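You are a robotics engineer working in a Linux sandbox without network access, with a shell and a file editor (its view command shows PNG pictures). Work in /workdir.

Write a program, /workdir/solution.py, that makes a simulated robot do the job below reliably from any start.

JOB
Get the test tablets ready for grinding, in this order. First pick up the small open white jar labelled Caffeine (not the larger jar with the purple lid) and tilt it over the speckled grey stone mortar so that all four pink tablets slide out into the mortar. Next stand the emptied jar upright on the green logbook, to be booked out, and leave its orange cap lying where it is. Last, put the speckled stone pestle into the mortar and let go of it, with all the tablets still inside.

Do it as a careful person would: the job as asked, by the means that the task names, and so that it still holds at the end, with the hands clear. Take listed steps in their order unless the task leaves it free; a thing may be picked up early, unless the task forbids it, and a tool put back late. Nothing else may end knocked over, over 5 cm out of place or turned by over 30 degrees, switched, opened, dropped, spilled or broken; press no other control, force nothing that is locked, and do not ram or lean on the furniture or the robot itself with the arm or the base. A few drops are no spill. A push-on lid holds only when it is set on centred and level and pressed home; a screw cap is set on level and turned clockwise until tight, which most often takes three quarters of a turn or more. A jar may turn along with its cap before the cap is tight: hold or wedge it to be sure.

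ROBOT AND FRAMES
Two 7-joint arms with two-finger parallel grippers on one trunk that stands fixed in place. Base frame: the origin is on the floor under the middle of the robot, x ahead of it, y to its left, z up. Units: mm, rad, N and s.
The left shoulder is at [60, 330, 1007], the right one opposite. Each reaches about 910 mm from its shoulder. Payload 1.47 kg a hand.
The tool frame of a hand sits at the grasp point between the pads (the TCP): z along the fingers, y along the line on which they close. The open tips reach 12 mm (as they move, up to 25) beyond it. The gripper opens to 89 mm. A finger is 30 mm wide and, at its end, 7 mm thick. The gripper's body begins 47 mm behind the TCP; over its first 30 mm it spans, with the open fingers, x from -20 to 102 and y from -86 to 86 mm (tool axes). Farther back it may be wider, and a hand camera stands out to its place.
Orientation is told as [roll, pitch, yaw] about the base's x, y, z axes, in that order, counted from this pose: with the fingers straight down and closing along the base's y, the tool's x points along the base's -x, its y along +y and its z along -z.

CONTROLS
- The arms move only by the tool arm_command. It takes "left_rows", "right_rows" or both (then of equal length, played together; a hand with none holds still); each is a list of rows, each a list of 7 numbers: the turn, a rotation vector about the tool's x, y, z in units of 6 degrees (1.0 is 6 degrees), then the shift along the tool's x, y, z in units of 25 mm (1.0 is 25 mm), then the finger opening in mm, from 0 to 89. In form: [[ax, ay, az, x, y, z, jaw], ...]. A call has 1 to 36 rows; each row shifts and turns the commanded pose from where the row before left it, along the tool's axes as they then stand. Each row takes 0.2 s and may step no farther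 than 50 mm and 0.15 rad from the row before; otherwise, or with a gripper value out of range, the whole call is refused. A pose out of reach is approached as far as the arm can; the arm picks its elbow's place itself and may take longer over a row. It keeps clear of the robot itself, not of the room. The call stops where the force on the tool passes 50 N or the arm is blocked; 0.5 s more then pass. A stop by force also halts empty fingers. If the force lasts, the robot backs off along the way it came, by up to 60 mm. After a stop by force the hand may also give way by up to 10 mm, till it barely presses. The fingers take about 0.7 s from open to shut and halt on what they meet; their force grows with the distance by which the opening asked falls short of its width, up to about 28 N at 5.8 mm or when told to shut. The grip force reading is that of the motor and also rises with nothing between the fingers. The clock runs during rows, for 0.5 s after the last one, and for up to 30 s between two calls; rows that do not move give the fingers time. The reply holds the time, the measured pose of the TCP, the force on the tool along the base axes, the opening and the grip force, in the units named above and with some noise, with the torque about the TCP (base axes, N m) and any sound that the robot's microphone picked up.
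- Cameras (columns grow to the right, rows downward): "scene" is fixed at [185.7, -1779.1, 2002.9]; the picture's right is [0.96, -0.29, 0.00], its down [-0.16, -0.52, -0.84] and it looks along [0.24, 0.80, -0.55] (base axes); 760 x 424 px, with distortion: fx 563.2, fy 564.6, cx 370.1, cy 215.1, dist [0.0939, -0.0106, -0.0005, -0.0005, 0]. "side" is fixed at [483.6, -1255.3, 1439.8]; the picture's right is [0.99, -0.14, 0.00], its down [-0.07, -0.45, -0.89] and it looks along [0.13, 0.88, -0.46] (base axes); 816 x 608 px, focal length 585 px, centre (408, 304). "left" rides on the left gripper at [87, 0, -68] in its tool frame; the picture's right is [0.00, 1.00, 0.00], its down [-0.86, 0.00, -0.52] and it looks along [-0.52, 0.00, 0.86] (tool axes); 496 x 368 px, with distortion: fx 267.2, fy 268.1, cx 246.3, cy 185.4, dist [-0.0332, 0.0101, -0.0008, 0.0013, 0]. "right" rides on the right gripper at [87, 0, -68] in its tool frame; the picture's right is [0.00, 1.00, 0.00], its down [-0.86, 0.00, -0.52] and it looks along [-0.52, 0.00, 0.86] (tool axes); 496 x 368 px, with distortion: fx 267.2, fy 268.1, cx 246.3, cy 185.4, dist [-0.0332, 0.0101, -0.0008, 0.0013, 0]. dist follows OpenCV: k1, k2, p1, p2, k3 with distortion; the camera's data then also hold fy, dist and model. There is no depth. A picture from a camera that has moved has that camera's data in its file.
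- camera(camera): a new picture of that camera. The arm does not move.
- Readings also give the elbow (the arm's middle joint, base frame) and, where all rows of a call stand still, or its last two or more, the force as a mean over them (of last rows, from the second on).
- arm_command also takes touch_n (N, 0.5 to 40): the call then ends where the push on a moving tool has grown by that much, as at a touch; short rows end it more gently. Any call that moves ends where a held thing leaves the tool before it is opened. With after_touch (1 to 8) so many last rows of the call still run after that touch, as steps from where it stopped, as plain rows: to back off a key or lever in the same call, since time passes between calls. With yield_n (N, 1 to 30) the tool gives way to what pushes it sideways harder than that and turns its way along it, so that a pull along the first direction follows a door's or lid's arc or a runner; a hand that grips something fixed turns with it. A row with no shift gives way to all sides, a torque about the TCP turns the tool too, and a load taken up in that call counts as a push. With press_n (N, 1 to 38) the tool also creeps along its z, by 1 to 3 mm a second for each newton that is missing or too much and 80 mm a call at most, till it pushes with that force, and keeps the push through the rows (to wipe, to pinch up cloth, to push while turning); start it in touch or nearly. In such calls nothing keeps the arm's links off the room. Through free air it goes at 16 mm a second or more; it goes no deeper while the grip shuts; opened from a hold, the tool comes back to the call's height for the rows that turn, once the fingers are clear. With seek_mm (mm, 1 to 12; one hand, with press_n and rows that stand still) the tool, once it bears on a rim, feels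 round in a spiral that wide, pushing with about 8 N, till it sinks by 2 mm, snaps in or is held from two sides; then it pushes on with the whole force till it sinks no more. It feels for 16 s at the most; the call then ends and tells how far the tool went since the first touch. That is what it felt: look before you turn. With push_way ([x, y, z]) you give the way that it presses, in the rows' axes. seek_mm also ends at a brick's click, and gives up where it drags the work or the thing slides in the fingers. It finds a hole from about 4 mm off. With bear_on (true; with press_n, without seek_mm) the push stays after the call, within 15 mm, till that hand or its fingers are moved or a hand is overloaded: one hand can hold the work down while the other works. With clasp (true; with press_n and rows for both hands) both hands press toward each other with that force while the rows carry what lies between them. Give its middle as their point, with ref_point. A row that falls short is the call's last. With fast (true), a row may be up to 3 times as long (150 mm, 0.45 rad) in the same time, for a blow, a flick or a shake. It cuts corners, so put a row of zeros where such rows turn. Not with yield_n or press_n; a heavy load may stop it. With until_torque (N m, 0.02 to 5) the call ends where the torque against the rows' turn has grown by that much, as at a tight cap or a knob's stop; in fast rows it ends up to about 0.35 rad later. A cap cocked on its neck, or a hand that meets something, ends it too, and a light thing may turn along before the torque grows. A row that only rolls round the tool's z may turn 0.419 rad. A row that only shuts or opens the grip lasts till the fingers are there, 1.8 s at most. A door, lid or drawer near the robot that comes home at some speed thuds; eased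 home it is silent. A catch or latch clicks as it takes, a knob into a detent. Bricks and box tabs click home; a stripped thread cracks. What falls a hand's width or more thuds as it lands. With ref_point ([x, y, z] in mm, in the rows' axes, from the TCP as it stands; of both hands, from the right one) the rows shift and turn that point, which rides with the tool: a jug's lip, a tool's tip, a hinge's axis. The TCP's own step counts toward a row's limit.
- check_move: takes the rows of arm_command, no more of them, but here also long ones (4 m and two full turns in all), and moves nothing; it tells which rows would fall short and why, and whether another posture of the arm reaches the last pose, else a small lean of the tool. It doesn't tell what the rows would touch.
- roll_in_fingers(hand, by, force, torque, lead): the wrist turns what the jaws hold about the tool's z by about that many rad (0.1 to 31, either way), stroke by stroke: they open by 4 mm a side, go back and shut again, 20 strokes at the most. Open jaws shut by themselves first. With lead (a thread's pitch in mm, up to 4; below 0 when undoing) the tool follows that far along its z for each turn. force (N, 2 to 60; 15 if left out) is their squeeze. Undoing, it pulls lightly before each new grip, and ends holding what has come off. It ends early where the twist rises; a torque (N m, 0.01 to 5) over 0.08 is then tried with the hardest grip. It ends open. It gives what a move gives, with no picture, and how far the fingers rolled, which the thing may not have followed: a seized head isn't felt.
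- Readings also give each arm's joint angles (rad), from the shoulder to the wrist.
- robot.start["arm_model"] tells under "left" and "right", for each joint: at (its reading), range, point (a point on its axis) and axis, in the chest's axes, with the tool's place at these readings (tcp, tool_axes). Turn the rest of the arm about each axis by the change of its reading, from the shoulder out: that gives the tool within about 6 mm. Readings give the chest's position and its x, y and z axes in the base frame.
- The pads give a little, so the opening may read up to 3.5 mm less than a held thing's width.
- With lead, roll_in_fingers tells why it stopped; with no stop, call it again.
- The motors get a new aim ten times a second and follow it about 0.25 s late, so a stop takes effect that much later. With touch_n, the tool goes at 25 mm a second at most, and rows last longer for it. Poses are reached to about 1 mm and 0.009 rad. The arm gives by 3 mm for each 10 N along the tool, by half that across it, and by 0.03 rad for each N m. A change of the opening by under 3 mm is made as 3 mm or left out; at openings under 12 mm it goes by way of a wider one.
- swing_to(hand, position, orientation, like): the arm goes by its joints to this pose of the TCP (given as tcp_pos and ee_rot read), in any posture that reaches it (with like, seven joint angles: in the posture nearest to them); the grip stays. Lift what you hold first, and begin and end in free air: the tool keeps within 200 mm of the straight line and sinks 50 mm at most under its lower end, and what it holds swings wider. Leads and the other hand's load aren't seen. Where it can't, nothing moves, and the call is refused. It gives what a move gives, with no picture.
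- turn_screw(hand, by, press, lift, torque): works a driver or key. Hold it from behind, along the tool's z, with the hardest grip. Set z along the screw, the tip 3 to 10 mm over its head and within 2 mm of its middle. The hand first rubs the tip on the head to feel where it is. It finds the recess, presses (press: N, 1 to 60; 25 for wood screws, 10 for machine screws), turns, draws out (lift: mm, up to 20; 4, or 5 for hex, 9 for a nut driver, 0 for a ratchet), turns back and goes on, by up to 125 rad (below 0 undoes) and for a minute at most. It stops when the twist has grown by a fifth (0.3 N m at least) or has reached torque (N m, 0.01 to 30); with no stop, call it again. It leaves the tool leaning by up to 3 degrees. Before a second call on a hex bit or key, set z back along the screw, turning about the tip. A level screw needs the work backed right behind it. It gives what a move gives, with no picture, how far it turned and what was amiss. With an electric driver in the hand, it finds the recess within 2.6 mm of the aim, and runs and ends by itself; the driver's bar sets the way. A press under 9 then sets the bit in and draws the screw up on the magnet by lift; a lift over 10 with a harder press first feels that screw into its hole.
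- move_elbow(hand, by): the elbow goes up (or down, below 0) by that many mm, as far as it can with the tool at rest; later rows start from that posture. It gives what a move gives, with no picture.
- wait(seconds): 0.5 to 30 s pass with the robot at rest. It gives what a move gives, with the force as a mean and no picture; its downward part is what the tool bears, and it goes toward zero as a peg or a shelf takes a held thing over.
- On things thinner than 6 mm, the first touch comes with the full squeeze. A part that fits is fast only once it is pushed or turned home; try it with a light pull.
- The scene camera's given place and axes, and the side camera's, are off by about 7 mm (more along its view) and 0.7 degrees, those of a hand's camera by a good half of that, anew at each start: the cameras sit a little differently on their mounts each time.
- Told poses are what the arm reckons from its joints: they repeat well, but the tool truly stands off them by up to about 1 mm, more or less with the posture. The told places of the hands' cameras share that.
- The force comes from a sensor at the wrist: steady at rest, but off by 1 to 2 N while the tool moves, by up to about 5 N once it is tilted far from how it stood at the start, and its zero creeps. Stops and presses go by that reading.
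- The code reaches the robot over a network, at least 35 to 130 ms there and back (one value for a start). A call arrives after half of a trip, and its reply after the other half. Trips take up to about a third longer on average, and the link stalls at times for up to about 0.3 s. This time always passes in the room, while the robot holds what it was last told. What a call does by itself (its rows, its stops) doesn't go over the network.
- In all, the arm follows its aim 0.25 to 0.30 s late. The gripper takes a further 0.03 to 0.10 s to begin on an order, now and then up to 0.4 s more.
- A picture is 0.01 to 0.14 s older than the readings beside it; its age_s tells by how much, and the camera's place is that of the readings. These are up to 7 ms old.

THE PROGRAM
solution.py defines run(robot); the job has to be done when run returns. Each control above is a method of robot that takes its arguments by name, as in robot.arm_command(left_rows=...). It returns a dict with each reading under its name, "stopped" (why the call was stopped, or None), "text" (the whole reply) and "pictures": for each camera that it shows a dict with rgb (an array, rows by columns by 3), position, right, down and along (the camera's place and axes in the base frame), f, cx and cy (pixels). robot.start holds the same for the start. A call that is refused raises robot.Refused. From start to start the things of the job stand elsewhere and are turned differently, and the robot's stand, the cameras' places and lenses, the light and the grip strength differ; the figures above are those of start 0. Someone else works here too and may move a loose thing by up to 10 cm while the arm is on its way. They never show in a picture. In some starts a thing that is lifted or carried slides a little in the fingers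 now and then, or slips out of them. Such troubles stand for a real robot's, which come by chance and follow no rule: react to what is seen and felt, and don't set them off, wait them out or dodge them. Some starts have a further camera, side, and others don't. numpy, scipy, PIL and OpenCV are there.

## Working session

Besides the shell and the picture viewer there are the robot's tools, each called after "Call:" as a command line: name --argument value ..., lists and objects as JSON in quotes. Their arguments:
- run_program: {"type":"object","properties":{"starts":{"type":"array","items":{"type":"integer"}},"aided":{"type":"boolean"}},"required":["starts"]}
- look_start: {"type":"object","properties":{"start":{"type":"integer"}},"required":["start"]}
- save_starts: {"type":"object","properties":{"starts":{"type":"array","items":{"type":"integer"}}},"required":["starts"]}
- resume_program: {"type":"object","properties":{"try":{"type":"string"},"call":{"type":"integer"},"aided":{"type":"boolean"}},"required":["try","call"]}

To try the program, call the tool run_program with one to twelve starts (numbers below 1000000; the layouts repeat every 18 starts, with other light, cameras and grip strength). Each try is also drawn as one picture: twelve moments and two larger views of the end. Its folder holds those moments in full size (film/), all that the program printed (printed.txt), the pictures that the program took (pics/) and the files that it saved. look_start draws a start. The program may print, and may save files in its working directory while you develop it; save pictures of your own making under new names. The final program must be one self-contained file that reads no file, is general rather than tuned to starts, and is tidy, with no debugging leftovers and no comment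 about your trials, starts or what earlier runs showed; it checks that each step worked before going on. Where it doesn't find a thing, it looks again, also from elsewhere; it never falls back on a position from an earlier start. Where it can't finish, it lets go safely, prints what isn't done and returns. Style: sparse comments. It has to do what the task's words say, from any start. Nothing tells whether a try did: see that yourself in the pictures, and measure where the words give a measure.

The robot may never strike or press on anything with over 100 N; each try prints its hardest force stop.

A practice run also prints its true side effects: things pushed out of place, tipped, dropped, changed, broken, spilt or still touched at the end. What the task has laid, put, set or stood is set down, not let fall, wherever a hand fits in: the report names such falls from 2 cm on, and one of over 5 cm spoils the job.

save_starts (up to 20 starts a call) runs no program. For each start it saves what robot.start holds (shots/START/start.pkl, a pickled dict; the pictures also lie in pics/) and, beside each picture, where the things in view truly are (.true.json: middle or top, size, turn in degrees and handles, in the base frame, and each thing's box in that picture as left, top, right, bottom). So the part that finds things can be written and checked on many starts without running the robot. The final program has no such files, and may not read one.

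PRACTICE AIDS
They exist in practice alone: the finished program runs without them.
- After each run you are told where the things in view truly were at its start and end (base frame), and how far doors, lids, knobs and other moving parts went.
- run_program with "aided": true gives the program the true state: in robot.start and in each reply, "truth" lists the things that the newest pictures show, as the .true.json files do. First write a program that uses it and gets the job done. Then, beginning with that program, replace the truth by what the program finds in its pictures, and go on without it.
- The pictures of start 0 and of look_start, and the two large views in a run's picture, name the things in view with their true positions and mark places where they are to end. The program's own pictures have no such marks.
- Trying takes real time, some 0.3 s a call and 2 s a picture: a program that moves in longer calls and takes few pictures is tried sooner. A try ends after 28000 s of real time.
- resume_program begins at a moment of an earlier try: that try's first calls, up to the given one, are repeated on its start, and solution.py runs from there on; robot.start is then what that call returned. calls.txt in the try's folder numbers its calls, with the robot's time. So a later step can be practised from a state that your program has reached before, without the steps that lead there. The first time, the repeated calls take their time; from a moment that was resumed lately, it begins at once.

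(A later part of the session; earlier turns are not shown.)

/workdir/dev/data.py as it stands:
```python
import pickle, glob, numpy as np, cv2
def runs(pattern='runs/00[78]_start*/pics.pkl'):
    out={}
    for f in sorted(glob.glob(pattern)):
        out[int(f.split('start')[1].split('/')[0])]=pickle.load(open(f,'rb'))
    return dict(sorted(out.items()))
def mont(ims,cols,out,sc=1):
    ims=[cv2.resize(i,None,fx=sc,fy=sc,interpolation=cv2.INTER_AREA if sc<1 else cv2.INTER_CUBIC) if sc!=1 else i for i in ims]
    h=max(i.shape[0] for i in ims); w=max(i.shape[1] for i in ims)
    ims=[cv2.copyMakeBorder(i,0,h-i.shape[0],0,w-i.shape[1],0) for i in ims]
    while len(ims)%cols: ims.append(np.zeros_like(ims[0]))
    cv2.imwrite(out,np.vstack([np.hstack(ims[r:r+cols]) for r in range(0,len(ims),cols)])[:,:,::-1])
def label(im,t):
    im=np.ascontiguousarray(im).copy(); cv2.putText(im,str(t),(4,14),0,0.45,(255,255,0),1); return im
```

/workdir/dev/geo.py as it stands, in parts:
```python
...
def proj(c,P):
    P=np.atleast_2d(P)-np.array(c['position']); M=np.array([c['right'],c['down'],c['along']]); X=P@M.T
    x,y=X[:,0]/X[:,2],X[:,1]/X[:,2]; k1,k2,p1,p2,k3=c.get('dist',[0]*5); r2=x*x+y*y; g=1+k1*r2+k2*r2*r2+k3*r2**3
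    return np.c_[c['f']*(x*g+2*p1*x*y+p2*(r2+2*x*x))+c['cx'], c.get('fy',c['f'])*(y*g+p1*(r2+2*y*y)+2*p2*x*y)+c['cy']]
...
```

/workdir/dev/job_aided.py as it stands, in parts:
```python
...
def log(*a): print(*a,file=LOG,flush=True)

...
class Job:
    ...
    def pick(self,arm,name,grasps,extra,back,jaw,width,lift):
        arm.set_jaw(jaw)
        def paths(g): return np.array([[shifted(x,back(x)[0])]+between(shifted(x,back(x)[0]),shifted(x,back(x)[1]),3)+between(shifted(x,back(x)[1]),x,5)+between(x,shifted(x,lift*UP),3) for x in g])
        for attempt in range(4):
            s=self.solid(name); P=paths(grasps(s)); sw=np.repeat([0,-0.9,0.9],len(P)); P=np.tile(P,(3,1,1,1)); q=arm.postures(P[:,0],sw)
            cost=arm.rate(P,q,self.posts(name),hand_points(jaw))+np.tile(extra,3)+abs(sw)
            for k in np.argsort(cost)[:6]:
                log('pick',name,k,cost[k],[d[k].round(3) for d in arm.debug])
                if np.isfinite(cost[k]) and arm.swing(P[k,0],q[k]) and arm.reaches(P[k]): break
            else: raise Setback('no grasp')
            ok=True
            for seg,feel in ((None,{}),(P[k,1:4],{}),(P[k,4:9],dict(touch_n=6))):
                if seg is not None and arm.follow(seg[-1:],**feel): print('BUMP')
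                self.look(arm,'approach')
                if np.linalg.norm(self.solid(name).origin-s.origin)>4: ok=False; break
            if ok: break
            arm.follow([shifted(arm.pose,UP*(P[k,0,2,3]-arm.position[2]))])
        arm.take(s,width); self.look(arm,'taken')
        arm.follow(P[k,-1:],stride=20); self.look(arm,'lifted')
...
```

View /workdir/v/seq4.png

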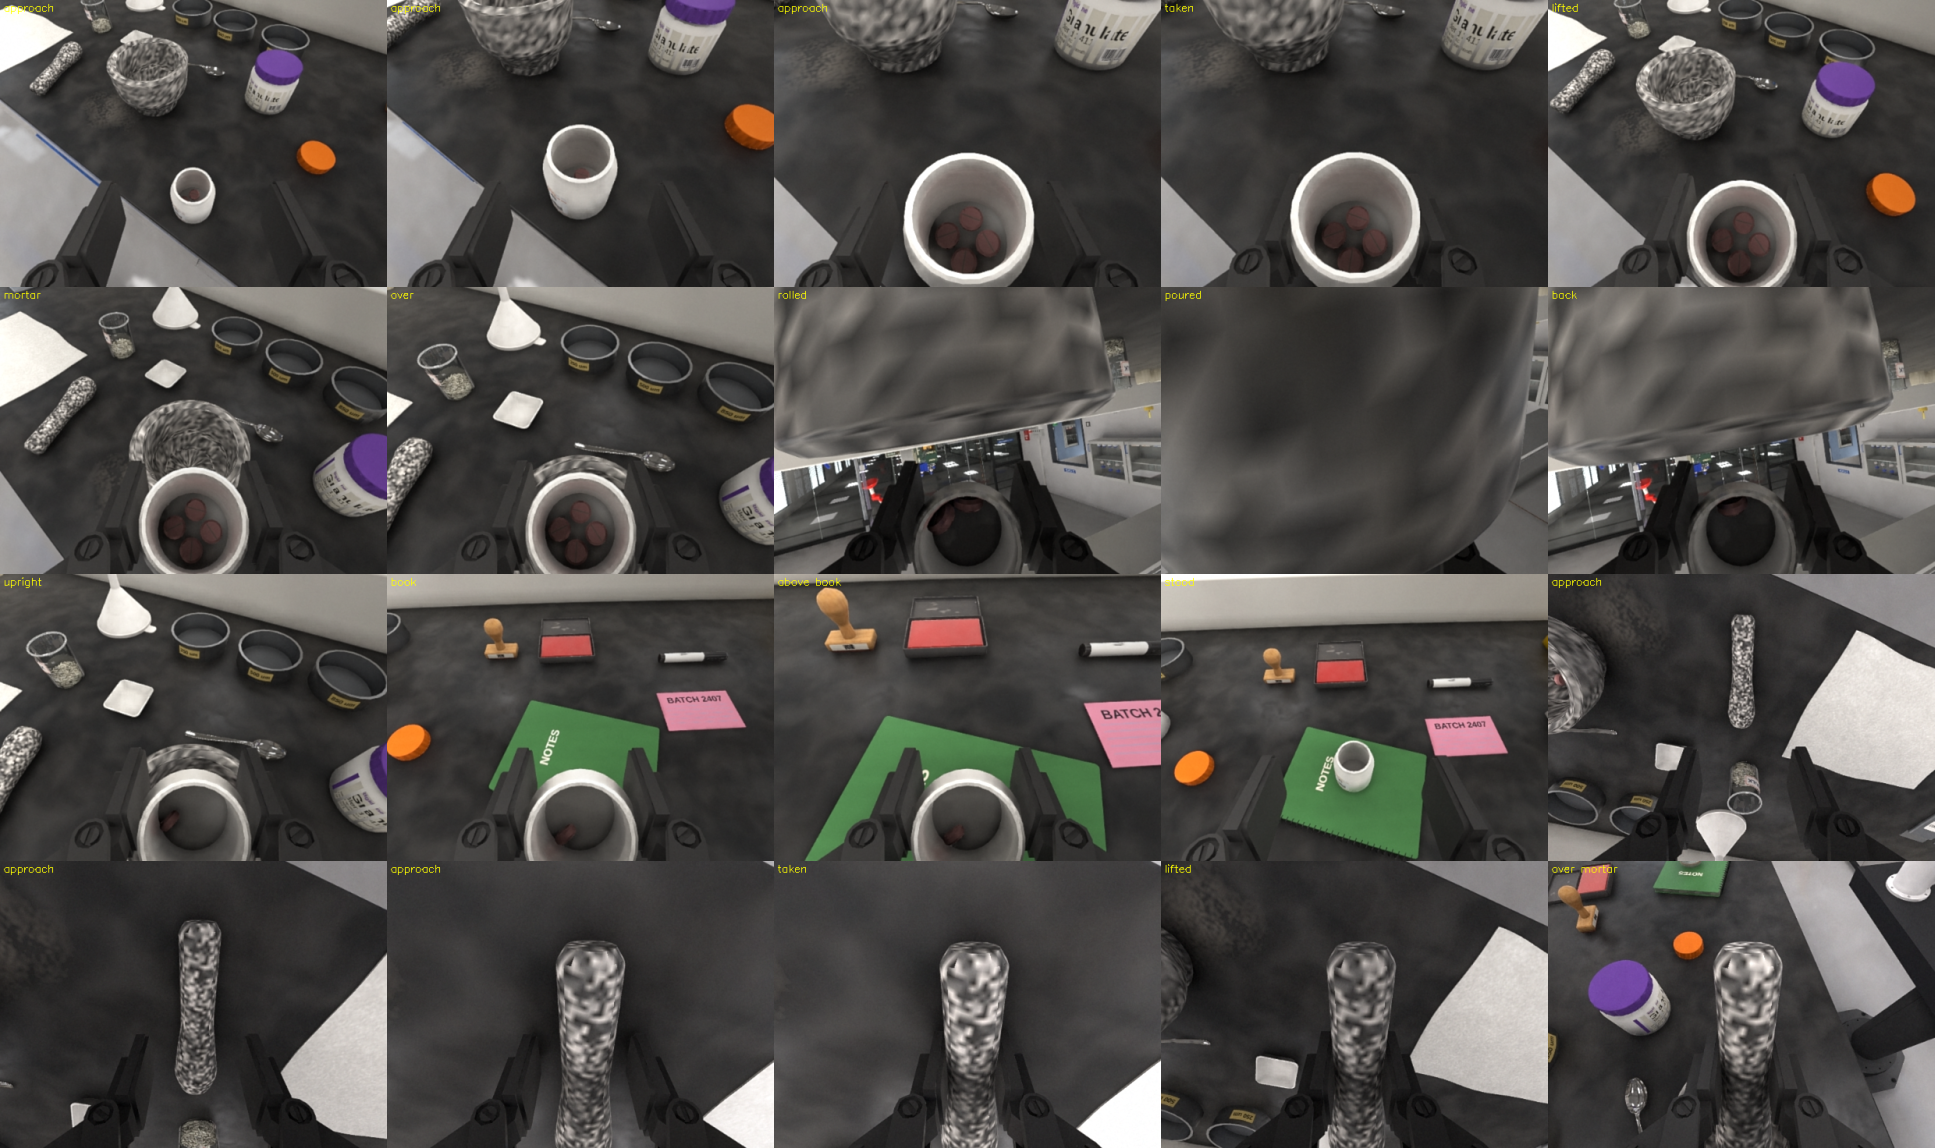

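```bash
cd /workdir; cat > /tmp/a.py <<'EOF'
import sys; sys.path.insert(0,'dev')
from data import *; from geo import *
D=runs()
ims=[]
for s,tags in ((4,('taken','lifted','upright','back')),(11,('taken','lifted','upright','back')),(12,('taken','lifted','upright','back')),(13,('taken','lifted','upright','back'))):
    P=D[s]
    for t in tags:
        p=[p for p in P if p[0]==t and p[1]=='right'][0]
        j=[x for x in p[5] if x['name']=='tablet jar']
        im=p[4]['rgb'][150:368,126:366]
        im=(255*(im/255.)**0.7).astype(np.uint8)
        im=cv2.resize(im,None,fx=2,fy=2,interpolation=cv2.INTER_CUBIC)
        ims.append(label(im,f"{s} {t} tilt {j[0]['tilt'] if j else ''}"))
mont(ims,4,'v/held.png')
EOF
python3 /tmp/a.py
```

```text
(no output)
```

View /workdir/v/held.png

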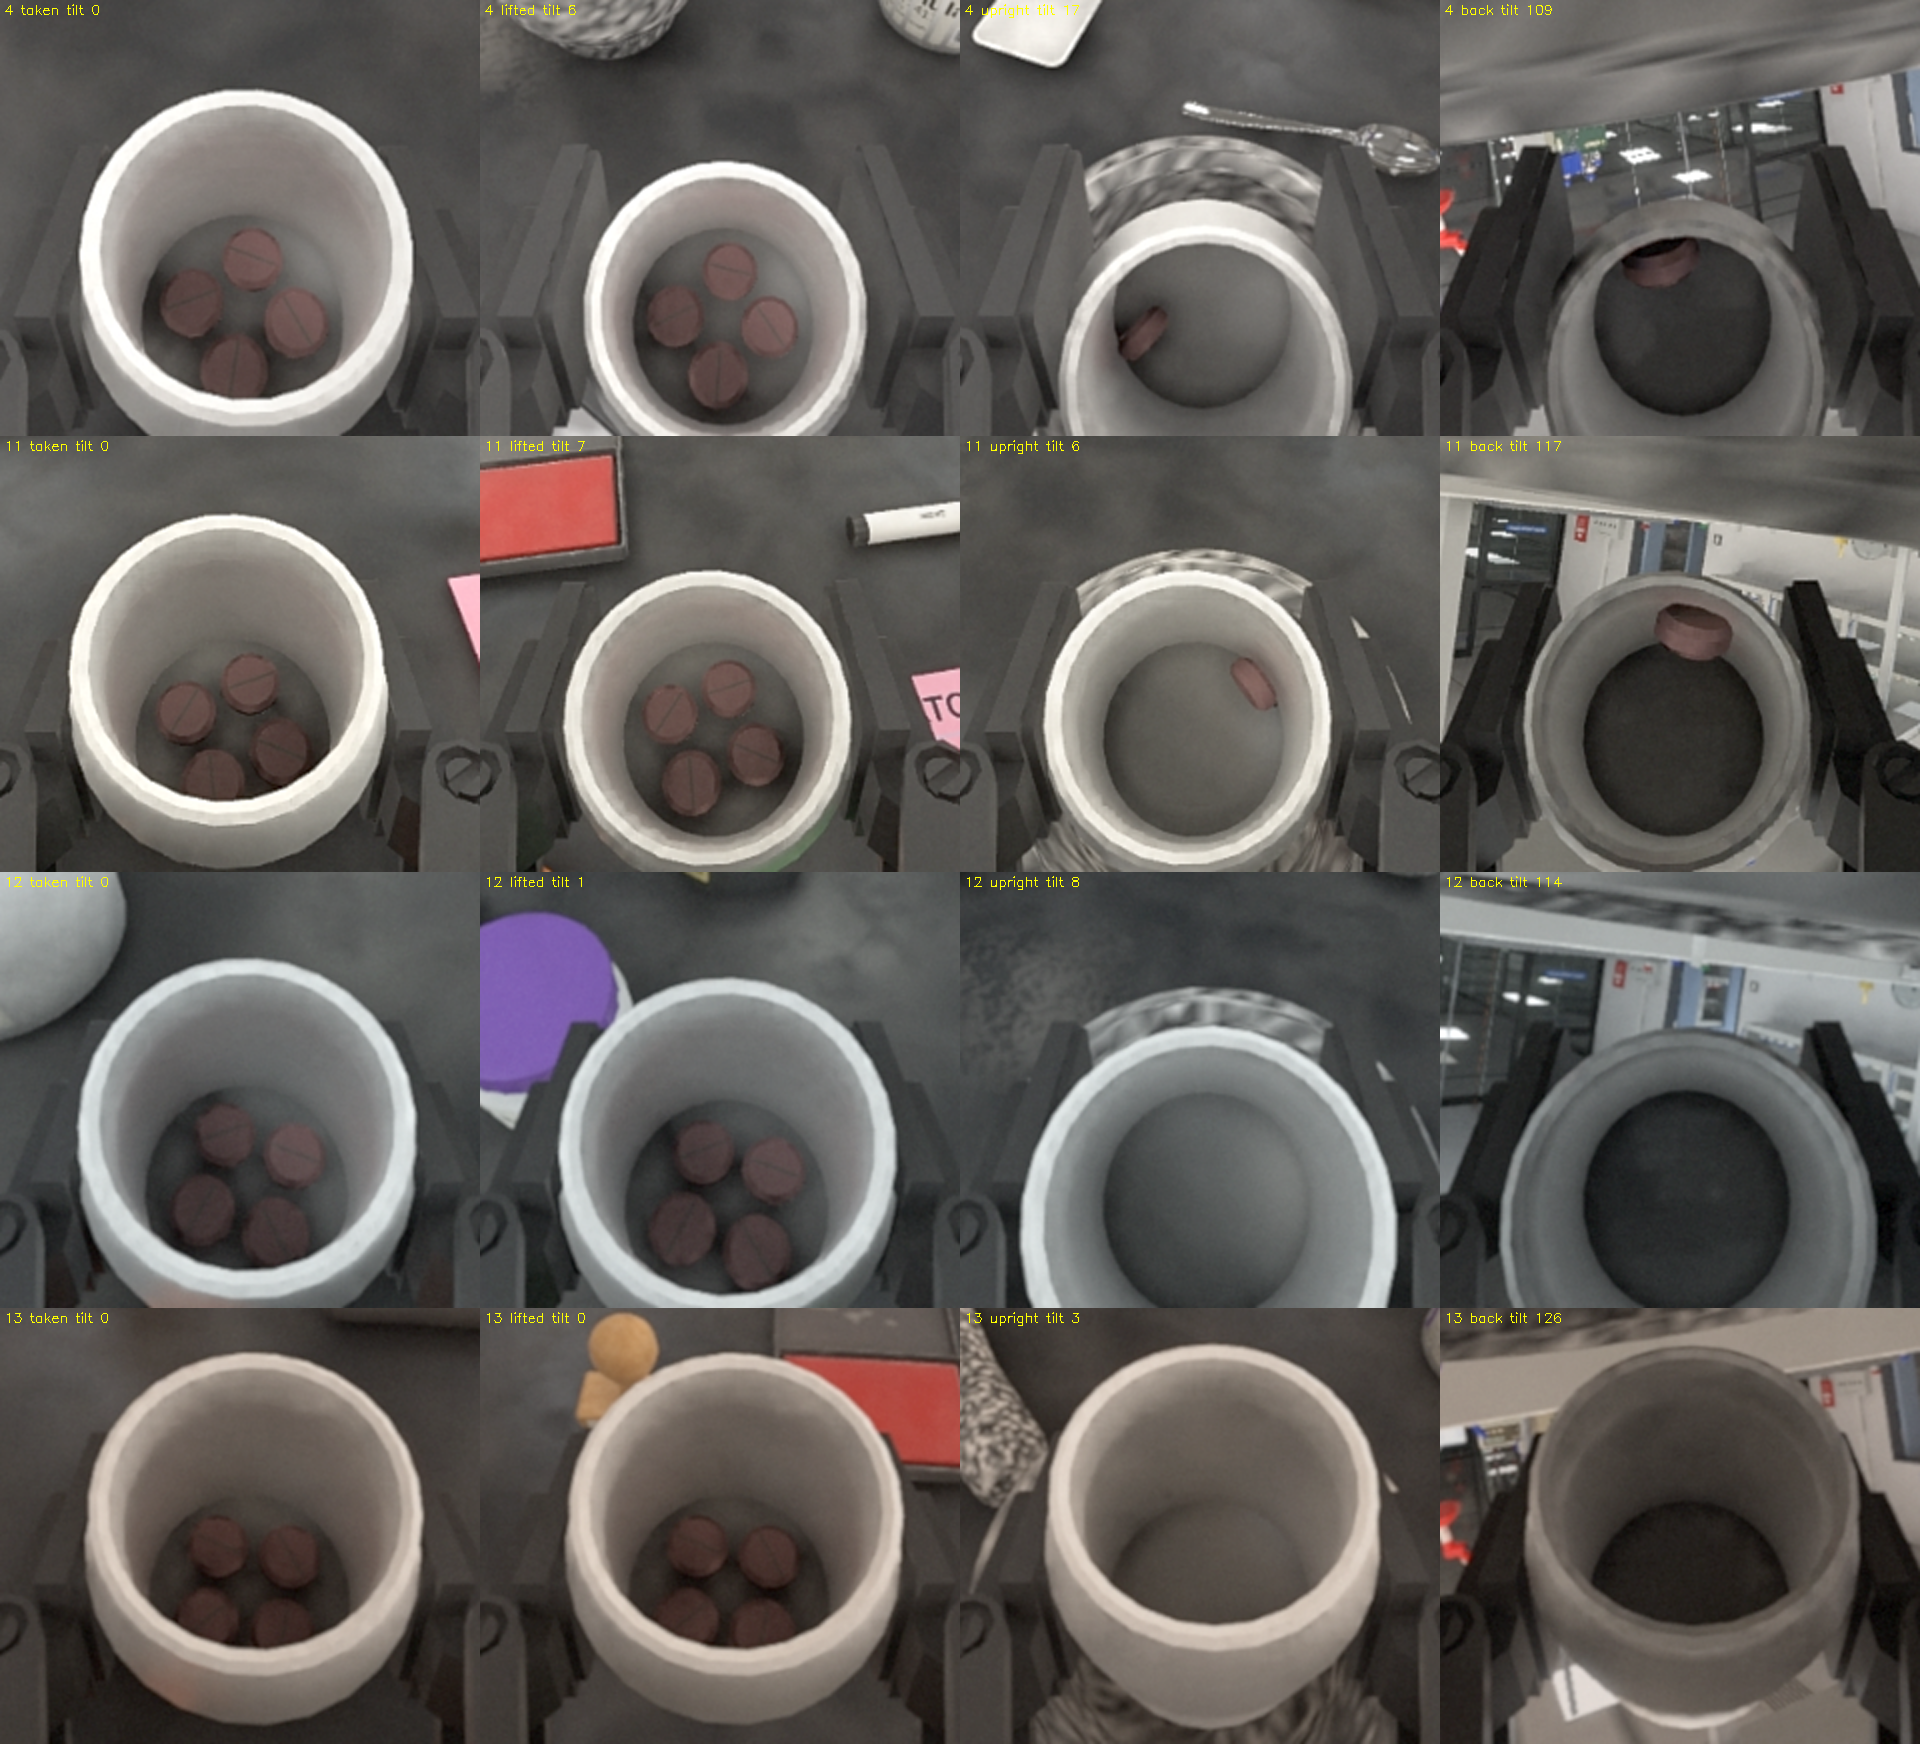

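```bash
cd /workdir; cat > /tmp/a.py <<'EOF'
import sys; sys.path.insert(0,'dev')
from data import *; from geo import *
from scipy import ndimage
D=runs()
ims=[]
for s,k in ((12,4),(9,4),(17,2),(13,2),(16,4),(7,0)):
    c=D[s][k][4]
    X,Y=np.meshgrid(np.arange(1000,440,-2.),np.arange(300,-300,-2.)+c['position'][1],indexing='ij')
    pts=np.c_[X.ravel(),Y.ravel(),np.full(X.size,890)]
    uv=proj(c,pts).reshape(*X.shape,2).astype(np.float32)
    rgb=np.log(c['rgb'].astype(np.float32)+8)
    ch=rgb-rgb.mean(2,keepdims=True); cast=np.median(ch.reshape(-1,3),0); ch-=cast
    L=rgb.mean(2); b=np.percentile(L,35); print(s,np.exp(b)-8,cast, np.exp(np.percentile(L,[5,20,50,80,99])-b))
    Lr=cv2.remap(L-b,uv[...,0],uv[...,1],cv2.INTER_LINEAR)
    g=lambda a,s:cv2.GaussianBlur(a,(0,0),s)
    con=ndimage.median_filter(g(np.abs(Lr-g(Lr,2)),1),7)
    sat=cv2.remap(np.linalg.norm(g(ch,1),axis=2),uv[...,0],uv[...,1],cv2.INTER_LINEAR)
    f=lambda a:np.repeat(np.clip(a*255,0,255).astype(np.uint8)[...,None],3,2)
    ims+=[cv2.remap(c['rgb'],uv[...,0],uv[...,1],cv2.INTER_LINEAR),f(Lr/1.5),f(con/0.2)]
mont(ims,6,'v/maps.png')
EOF
python3 /tmp/a.py
```

```text
12 41.303684 [-0.03680301  0.01293659  0.02105951] [0.7567928  0.90559395 1.11516205 2.25658411 3.73820274]
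9 61.303032 [ 0.04955196 -0.00441456 -0.04472637] [0.75473487 0.90874589 1.1249362  2.55202648 3.58247843]
17 39.993053 [ 8.5830688e-06 -9.1876984e-03  1.0010004e-02] [0.74233259 0.89580155 1.10342313 2.10057257 4.36169842]
13 37.970985 [ 0.04072618  0.00079393 -0.04139566] [0.71696422 0.89834607 1.09398586 2.44639394 4.37469061]
16 36.57375 [ 0.05574536  0.0008347  -0.05612826] [0.73830087 0.90443806 1.10611478 2.21033583 3.73358087]
7 39.907818 [ 0.07305813  0.00899625 -0.0822289 ] [0.76319825 0.91589358 1.0889549  2.76539912 4.37363   ]
```

View /workdir/v/maps.png

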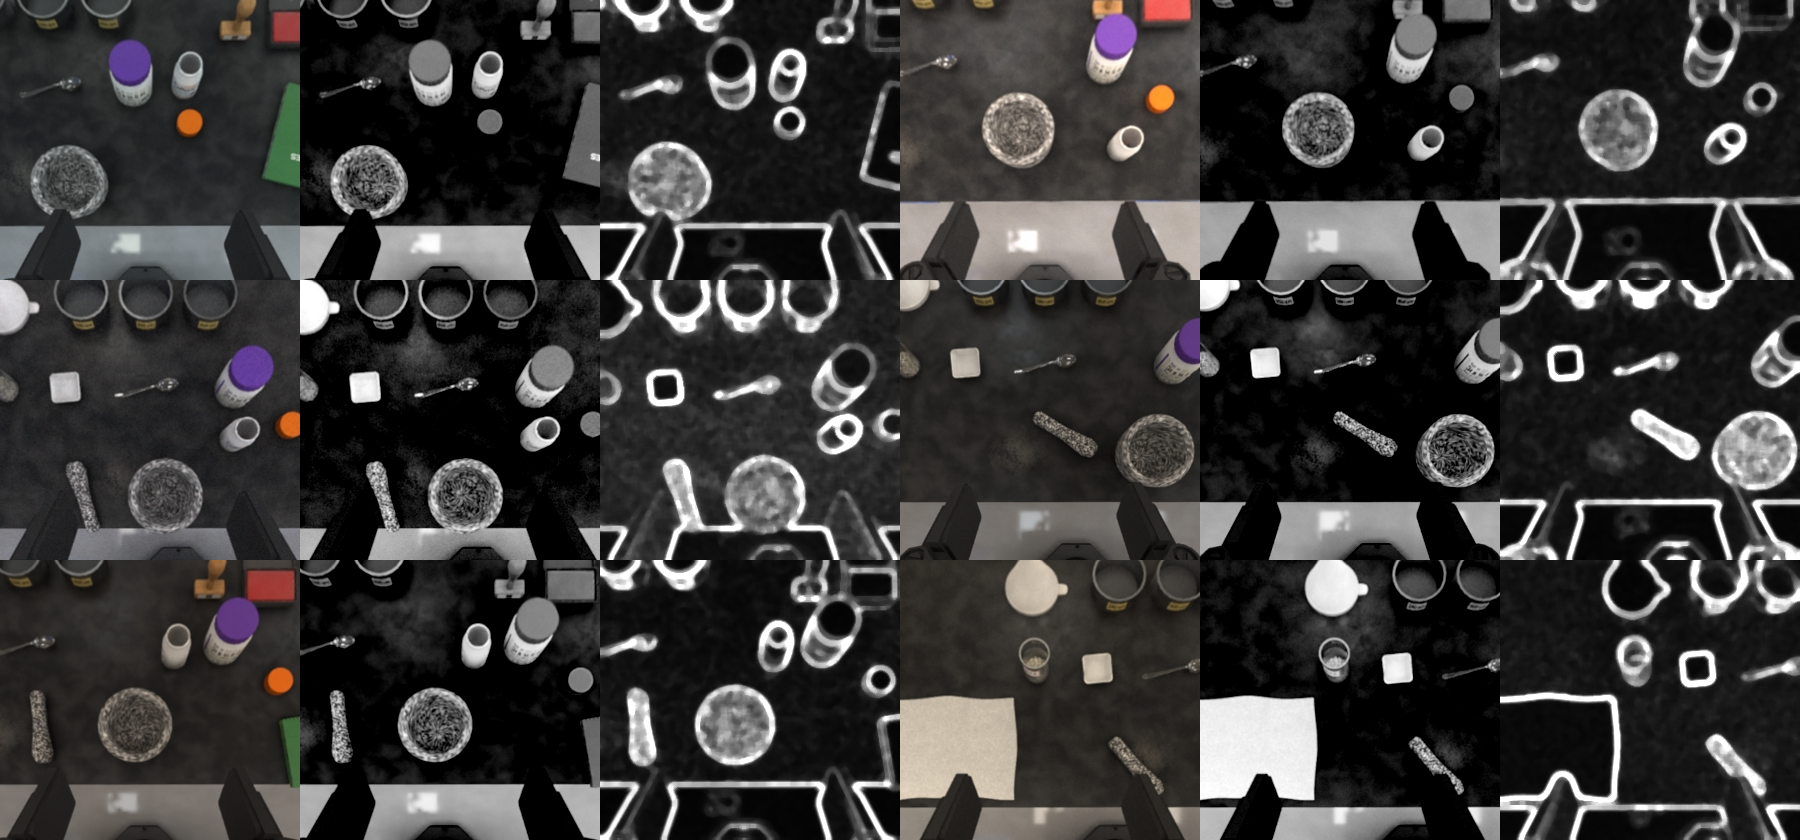

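```bash
cd /workdir; python3 - <<'EOF'
import sys; sys.path.insert(0,'dev')
from data import *; from geo import *
D=runs()
# colour statistics (tint angle / saturation / light) for coloured things
import collections
S=collections.defaultdict(list)
for s,P in D.items():
    for tag,hand,T,gap,c,tr in P:
        rgb=np.log(c['rgb'].astype(np.float32)+8); L=rgb.mean(2); ch=rgb-L[...,None]
        cast=np.zeros(3)
        for lim in (0.35,0.12):
            cast=np.median(ch[np.linalg.norm(ch-cast,axis=2)<lim],0)
        ch=cv2.GaussianBlur((ch-cast).astype(np.float32),(0,0),1); L=L-np.percentile(L,35)
        for t in tr:
            n=t['name']
            if 'centre' not in t: continue
            p=np.array(t['centre'],float)
            if n=='tablet':
                if tag=='taken' and hand=='right': n='tab jar'
                elif tag=='final': n='tab mortar'
                else: continue
                p[2]+=3
            elif tag!='': continue
            elif n in('granulate jar','tablet jar cap','sample logbook','rubber stamp'): p[2]=t['foot_top_z'][1]
            else: continue
            u,v=proj(c,p)[0].round().astype(int)
            if 0<=u<496 and 0<=v<368:
                r,g,b=ch[v,u]; S[n].append((np.degrees(np.arctan2((g-b)*0.866,r-(g+b)/2)),np.linalg.norm(ch[v,u]),L[v,u]))
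np.set_printoptions(precision=2,suppress=True)
for n,a in S.items(): print(n,len(a)); print(np.percentile(np.array(a),[2,10,50,90,98],axis=0).T)
for t in D[0][3][5]+D[0][2][5]: print(t)
EOF
```

```text
sample logbook 42
[[118.18 118.94 120.77 122.63 123.02]
 [  0.37   0.39   0.39   0.41   0.41]
 [  0.46   0.51   0.55   0.6    0.67]]
tablet jar cap 41
[[35.98 36.91 38.48 39.36 40.38]
 [ 1.07  1.19  1.32  1.36  1.4 ]
 [ 0.59  0.64  0.67  0.76  0.78]]
granulate jar 33
[[-90.13 -89.72 -88.77 -88.2  -87.35]
 [  0.54   0.54   0.56   0.58   0.59]
 [  0.74   0.75   0.78   0.83   0.88]]
tab jar 68
[[-0.95  0.05  3.55 39.84 72.96]
 [ 0.01  0.01  0.23  0.26  0.27]
 [-0.43 -0.35  0.06  0.79  1.47]]
tab mortar 35
[[-1.43 -0.25  7.11 36.97 44.32]
 [ 0.03  0.04  0.22  0.25  0.27]
 [-0.41 -0.14  0.26  0.62  0.81]]
{'name': 'tablet jar', 'centre': [595.0, -288.0, 886.0], 'size': [54.0, 54.0, 72.0], 'yaw': 120.0, 'tilt': 0, 'foot_top_z': [850.0, 922.0]}
{'name': 'mortar', 'centre': [718.0, -57.0, 895.0], 'size': [130.0, 127.0, 90.0], 'yaw': -176.0, 'tilt': 0, 'foot_top_z': [850.0, 940.0]}
{'name': 'sample logbook', 'centre': [627.0, -675.0, 856.0], 'size': [155.0, 210.0, 13.0], 'yaw': 24.0, 'tilt': 0, 'foot_top_z': [850.0, 863.0]}
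{'name': 'pestle', 'centre': [632.0, 362.0, 869.0], 'size': [151.0, 39.0, 39.0], 'yaw': 6.0, 'tilt': 0, 'foot_top_z': [850.0, 889.0], 'handles': [[602.0, 359.0, 866.0]]}
{'name': 'release card', 'centre': [810.0, -620.0, 851.0], 'size': [127.0, 76.0, 2.0], 'yaw': -90.0, 'tilt': 0, 'foot_top_z': [850.0, 852.0]}
{'name': 'tablet jar cap', 'centre': [770.0, -351.0, 858.0], 'size': [52.0, 52.0, 16.0], 'yaw': -90.0, 'tilt': 0, 'foot_top_z': [850.0, 866.0]}
{'name': 'bench towel', 'centre': [679.0, 628.0, 851.0], 'corners': [[790.0, 481.0, 851.0], [782.0, 779.0, 851.0], [558.0, 779.0, 852.0], [567.0, 481.0, 852.0]], 'top_z': 852.0, 'own_corners': [[558.0, 779.0, 852.0], [567.0, 481.0, 852.0], [790.0, 481.0, 851.0], [782.0, 779.0, 851.0]], 'lies_open': 1.0}
{'name': 'tablet jar', 'centre': [595.0, -288.0, 886.0], 'size': [54.0, 54.0, 72.0], 'yaw': 120.0, 'tilt': 0, 'foot_top_z': [850.0, 922.0]}
{'name': 'mortar', 'centre': [718.0, -57.0, 895.0], 'size': [130.0, 127.0, 90.0], 'yaw': -176.0, 'tilt': 0, 'foot_top_z': [850.0, 940.0]}
{'name': 'tablet', 'centre': [590.0, -277.0, 857.0], 'size': [15.0, 15.0, 6.0], 'yaw': 115.0, 'tilt': 0, 'foot_top_z': [854.0, 860.0]}
{'name': 'tablet', 'centre': [584.0, -293.0, 857.0], 'size': [15.0, 15.0, 6.0], 'yaw': 155.0, 'tilt': 0, 'foot_top_z': [854.0, 860.0]}
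{'name': 'tablet', 'centre': [600.0, -299.0, 857.0], 'size': [15.0, 15.0, 6.0], 'yaw': -165.0, 'tilt': 0, 'foot_top_z': [854.0, 860.0]}
{'name': 'tablet', 'centre': [606.0, -283.0, 857.0], 'size': [15.0, 15.0, 6.0], 'yaw': -125.0, 'tilt': 0, 'foot_top_z': [854.0, 860.0]}
{'name': 'sample logbook', 'centre': [627.0, -675.0, 856.0], 'size': [155.0, 210.0, 13.0], 'yaw': 24.0, 'tilt': 0, 'foot_top_z': [850.0, 863.0]}
{'name': 'pestle', 'centre': [632.0, 362.0, 869.0], 'size': [151.0, 39.0, 39.0], 'yaw': 6.0, 'tilt': 0, 'foot_top_z': [850.0, 889.0], 'handles': [[602.0, 359.0, 866.0]]}
{'name': 'tablet jar cap', 'centre': [770.0, -351.0, 858.0], 'size': [52.0, 52.0, 16.0], 'yaw': -90.0, 'tilt': 0, 'foot_top_z': [850.0, 866.0]}
{'name': 'granulate jar cap', 'centre': [848.0, -231.0, 927.0], 'size': [74.0, 74.0, 16.0], 'yaw': -96.0, 'tilt': 0, 'foot_top_z': [919.0, 935.0]}
{'name': 'granulate jar', 'centre': [848.0, -231.0, 891.0], 'size': [80.0, 80.0, 82.0], 'yaw': -96.0, 'tilt': 0, 'foot_top_z': [850.0, 932.0]}
{'name': 'sampling spoon', 'centre': [848.0, 130.0, 857.0], 'size': [140.0, 29.0, 14.0], 'yaw': -80.0, 'tilt': 0, 'foot_top_z': [850.0, 864.0], 'handles': [[845.0, 149.0, 857.0]]}
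```

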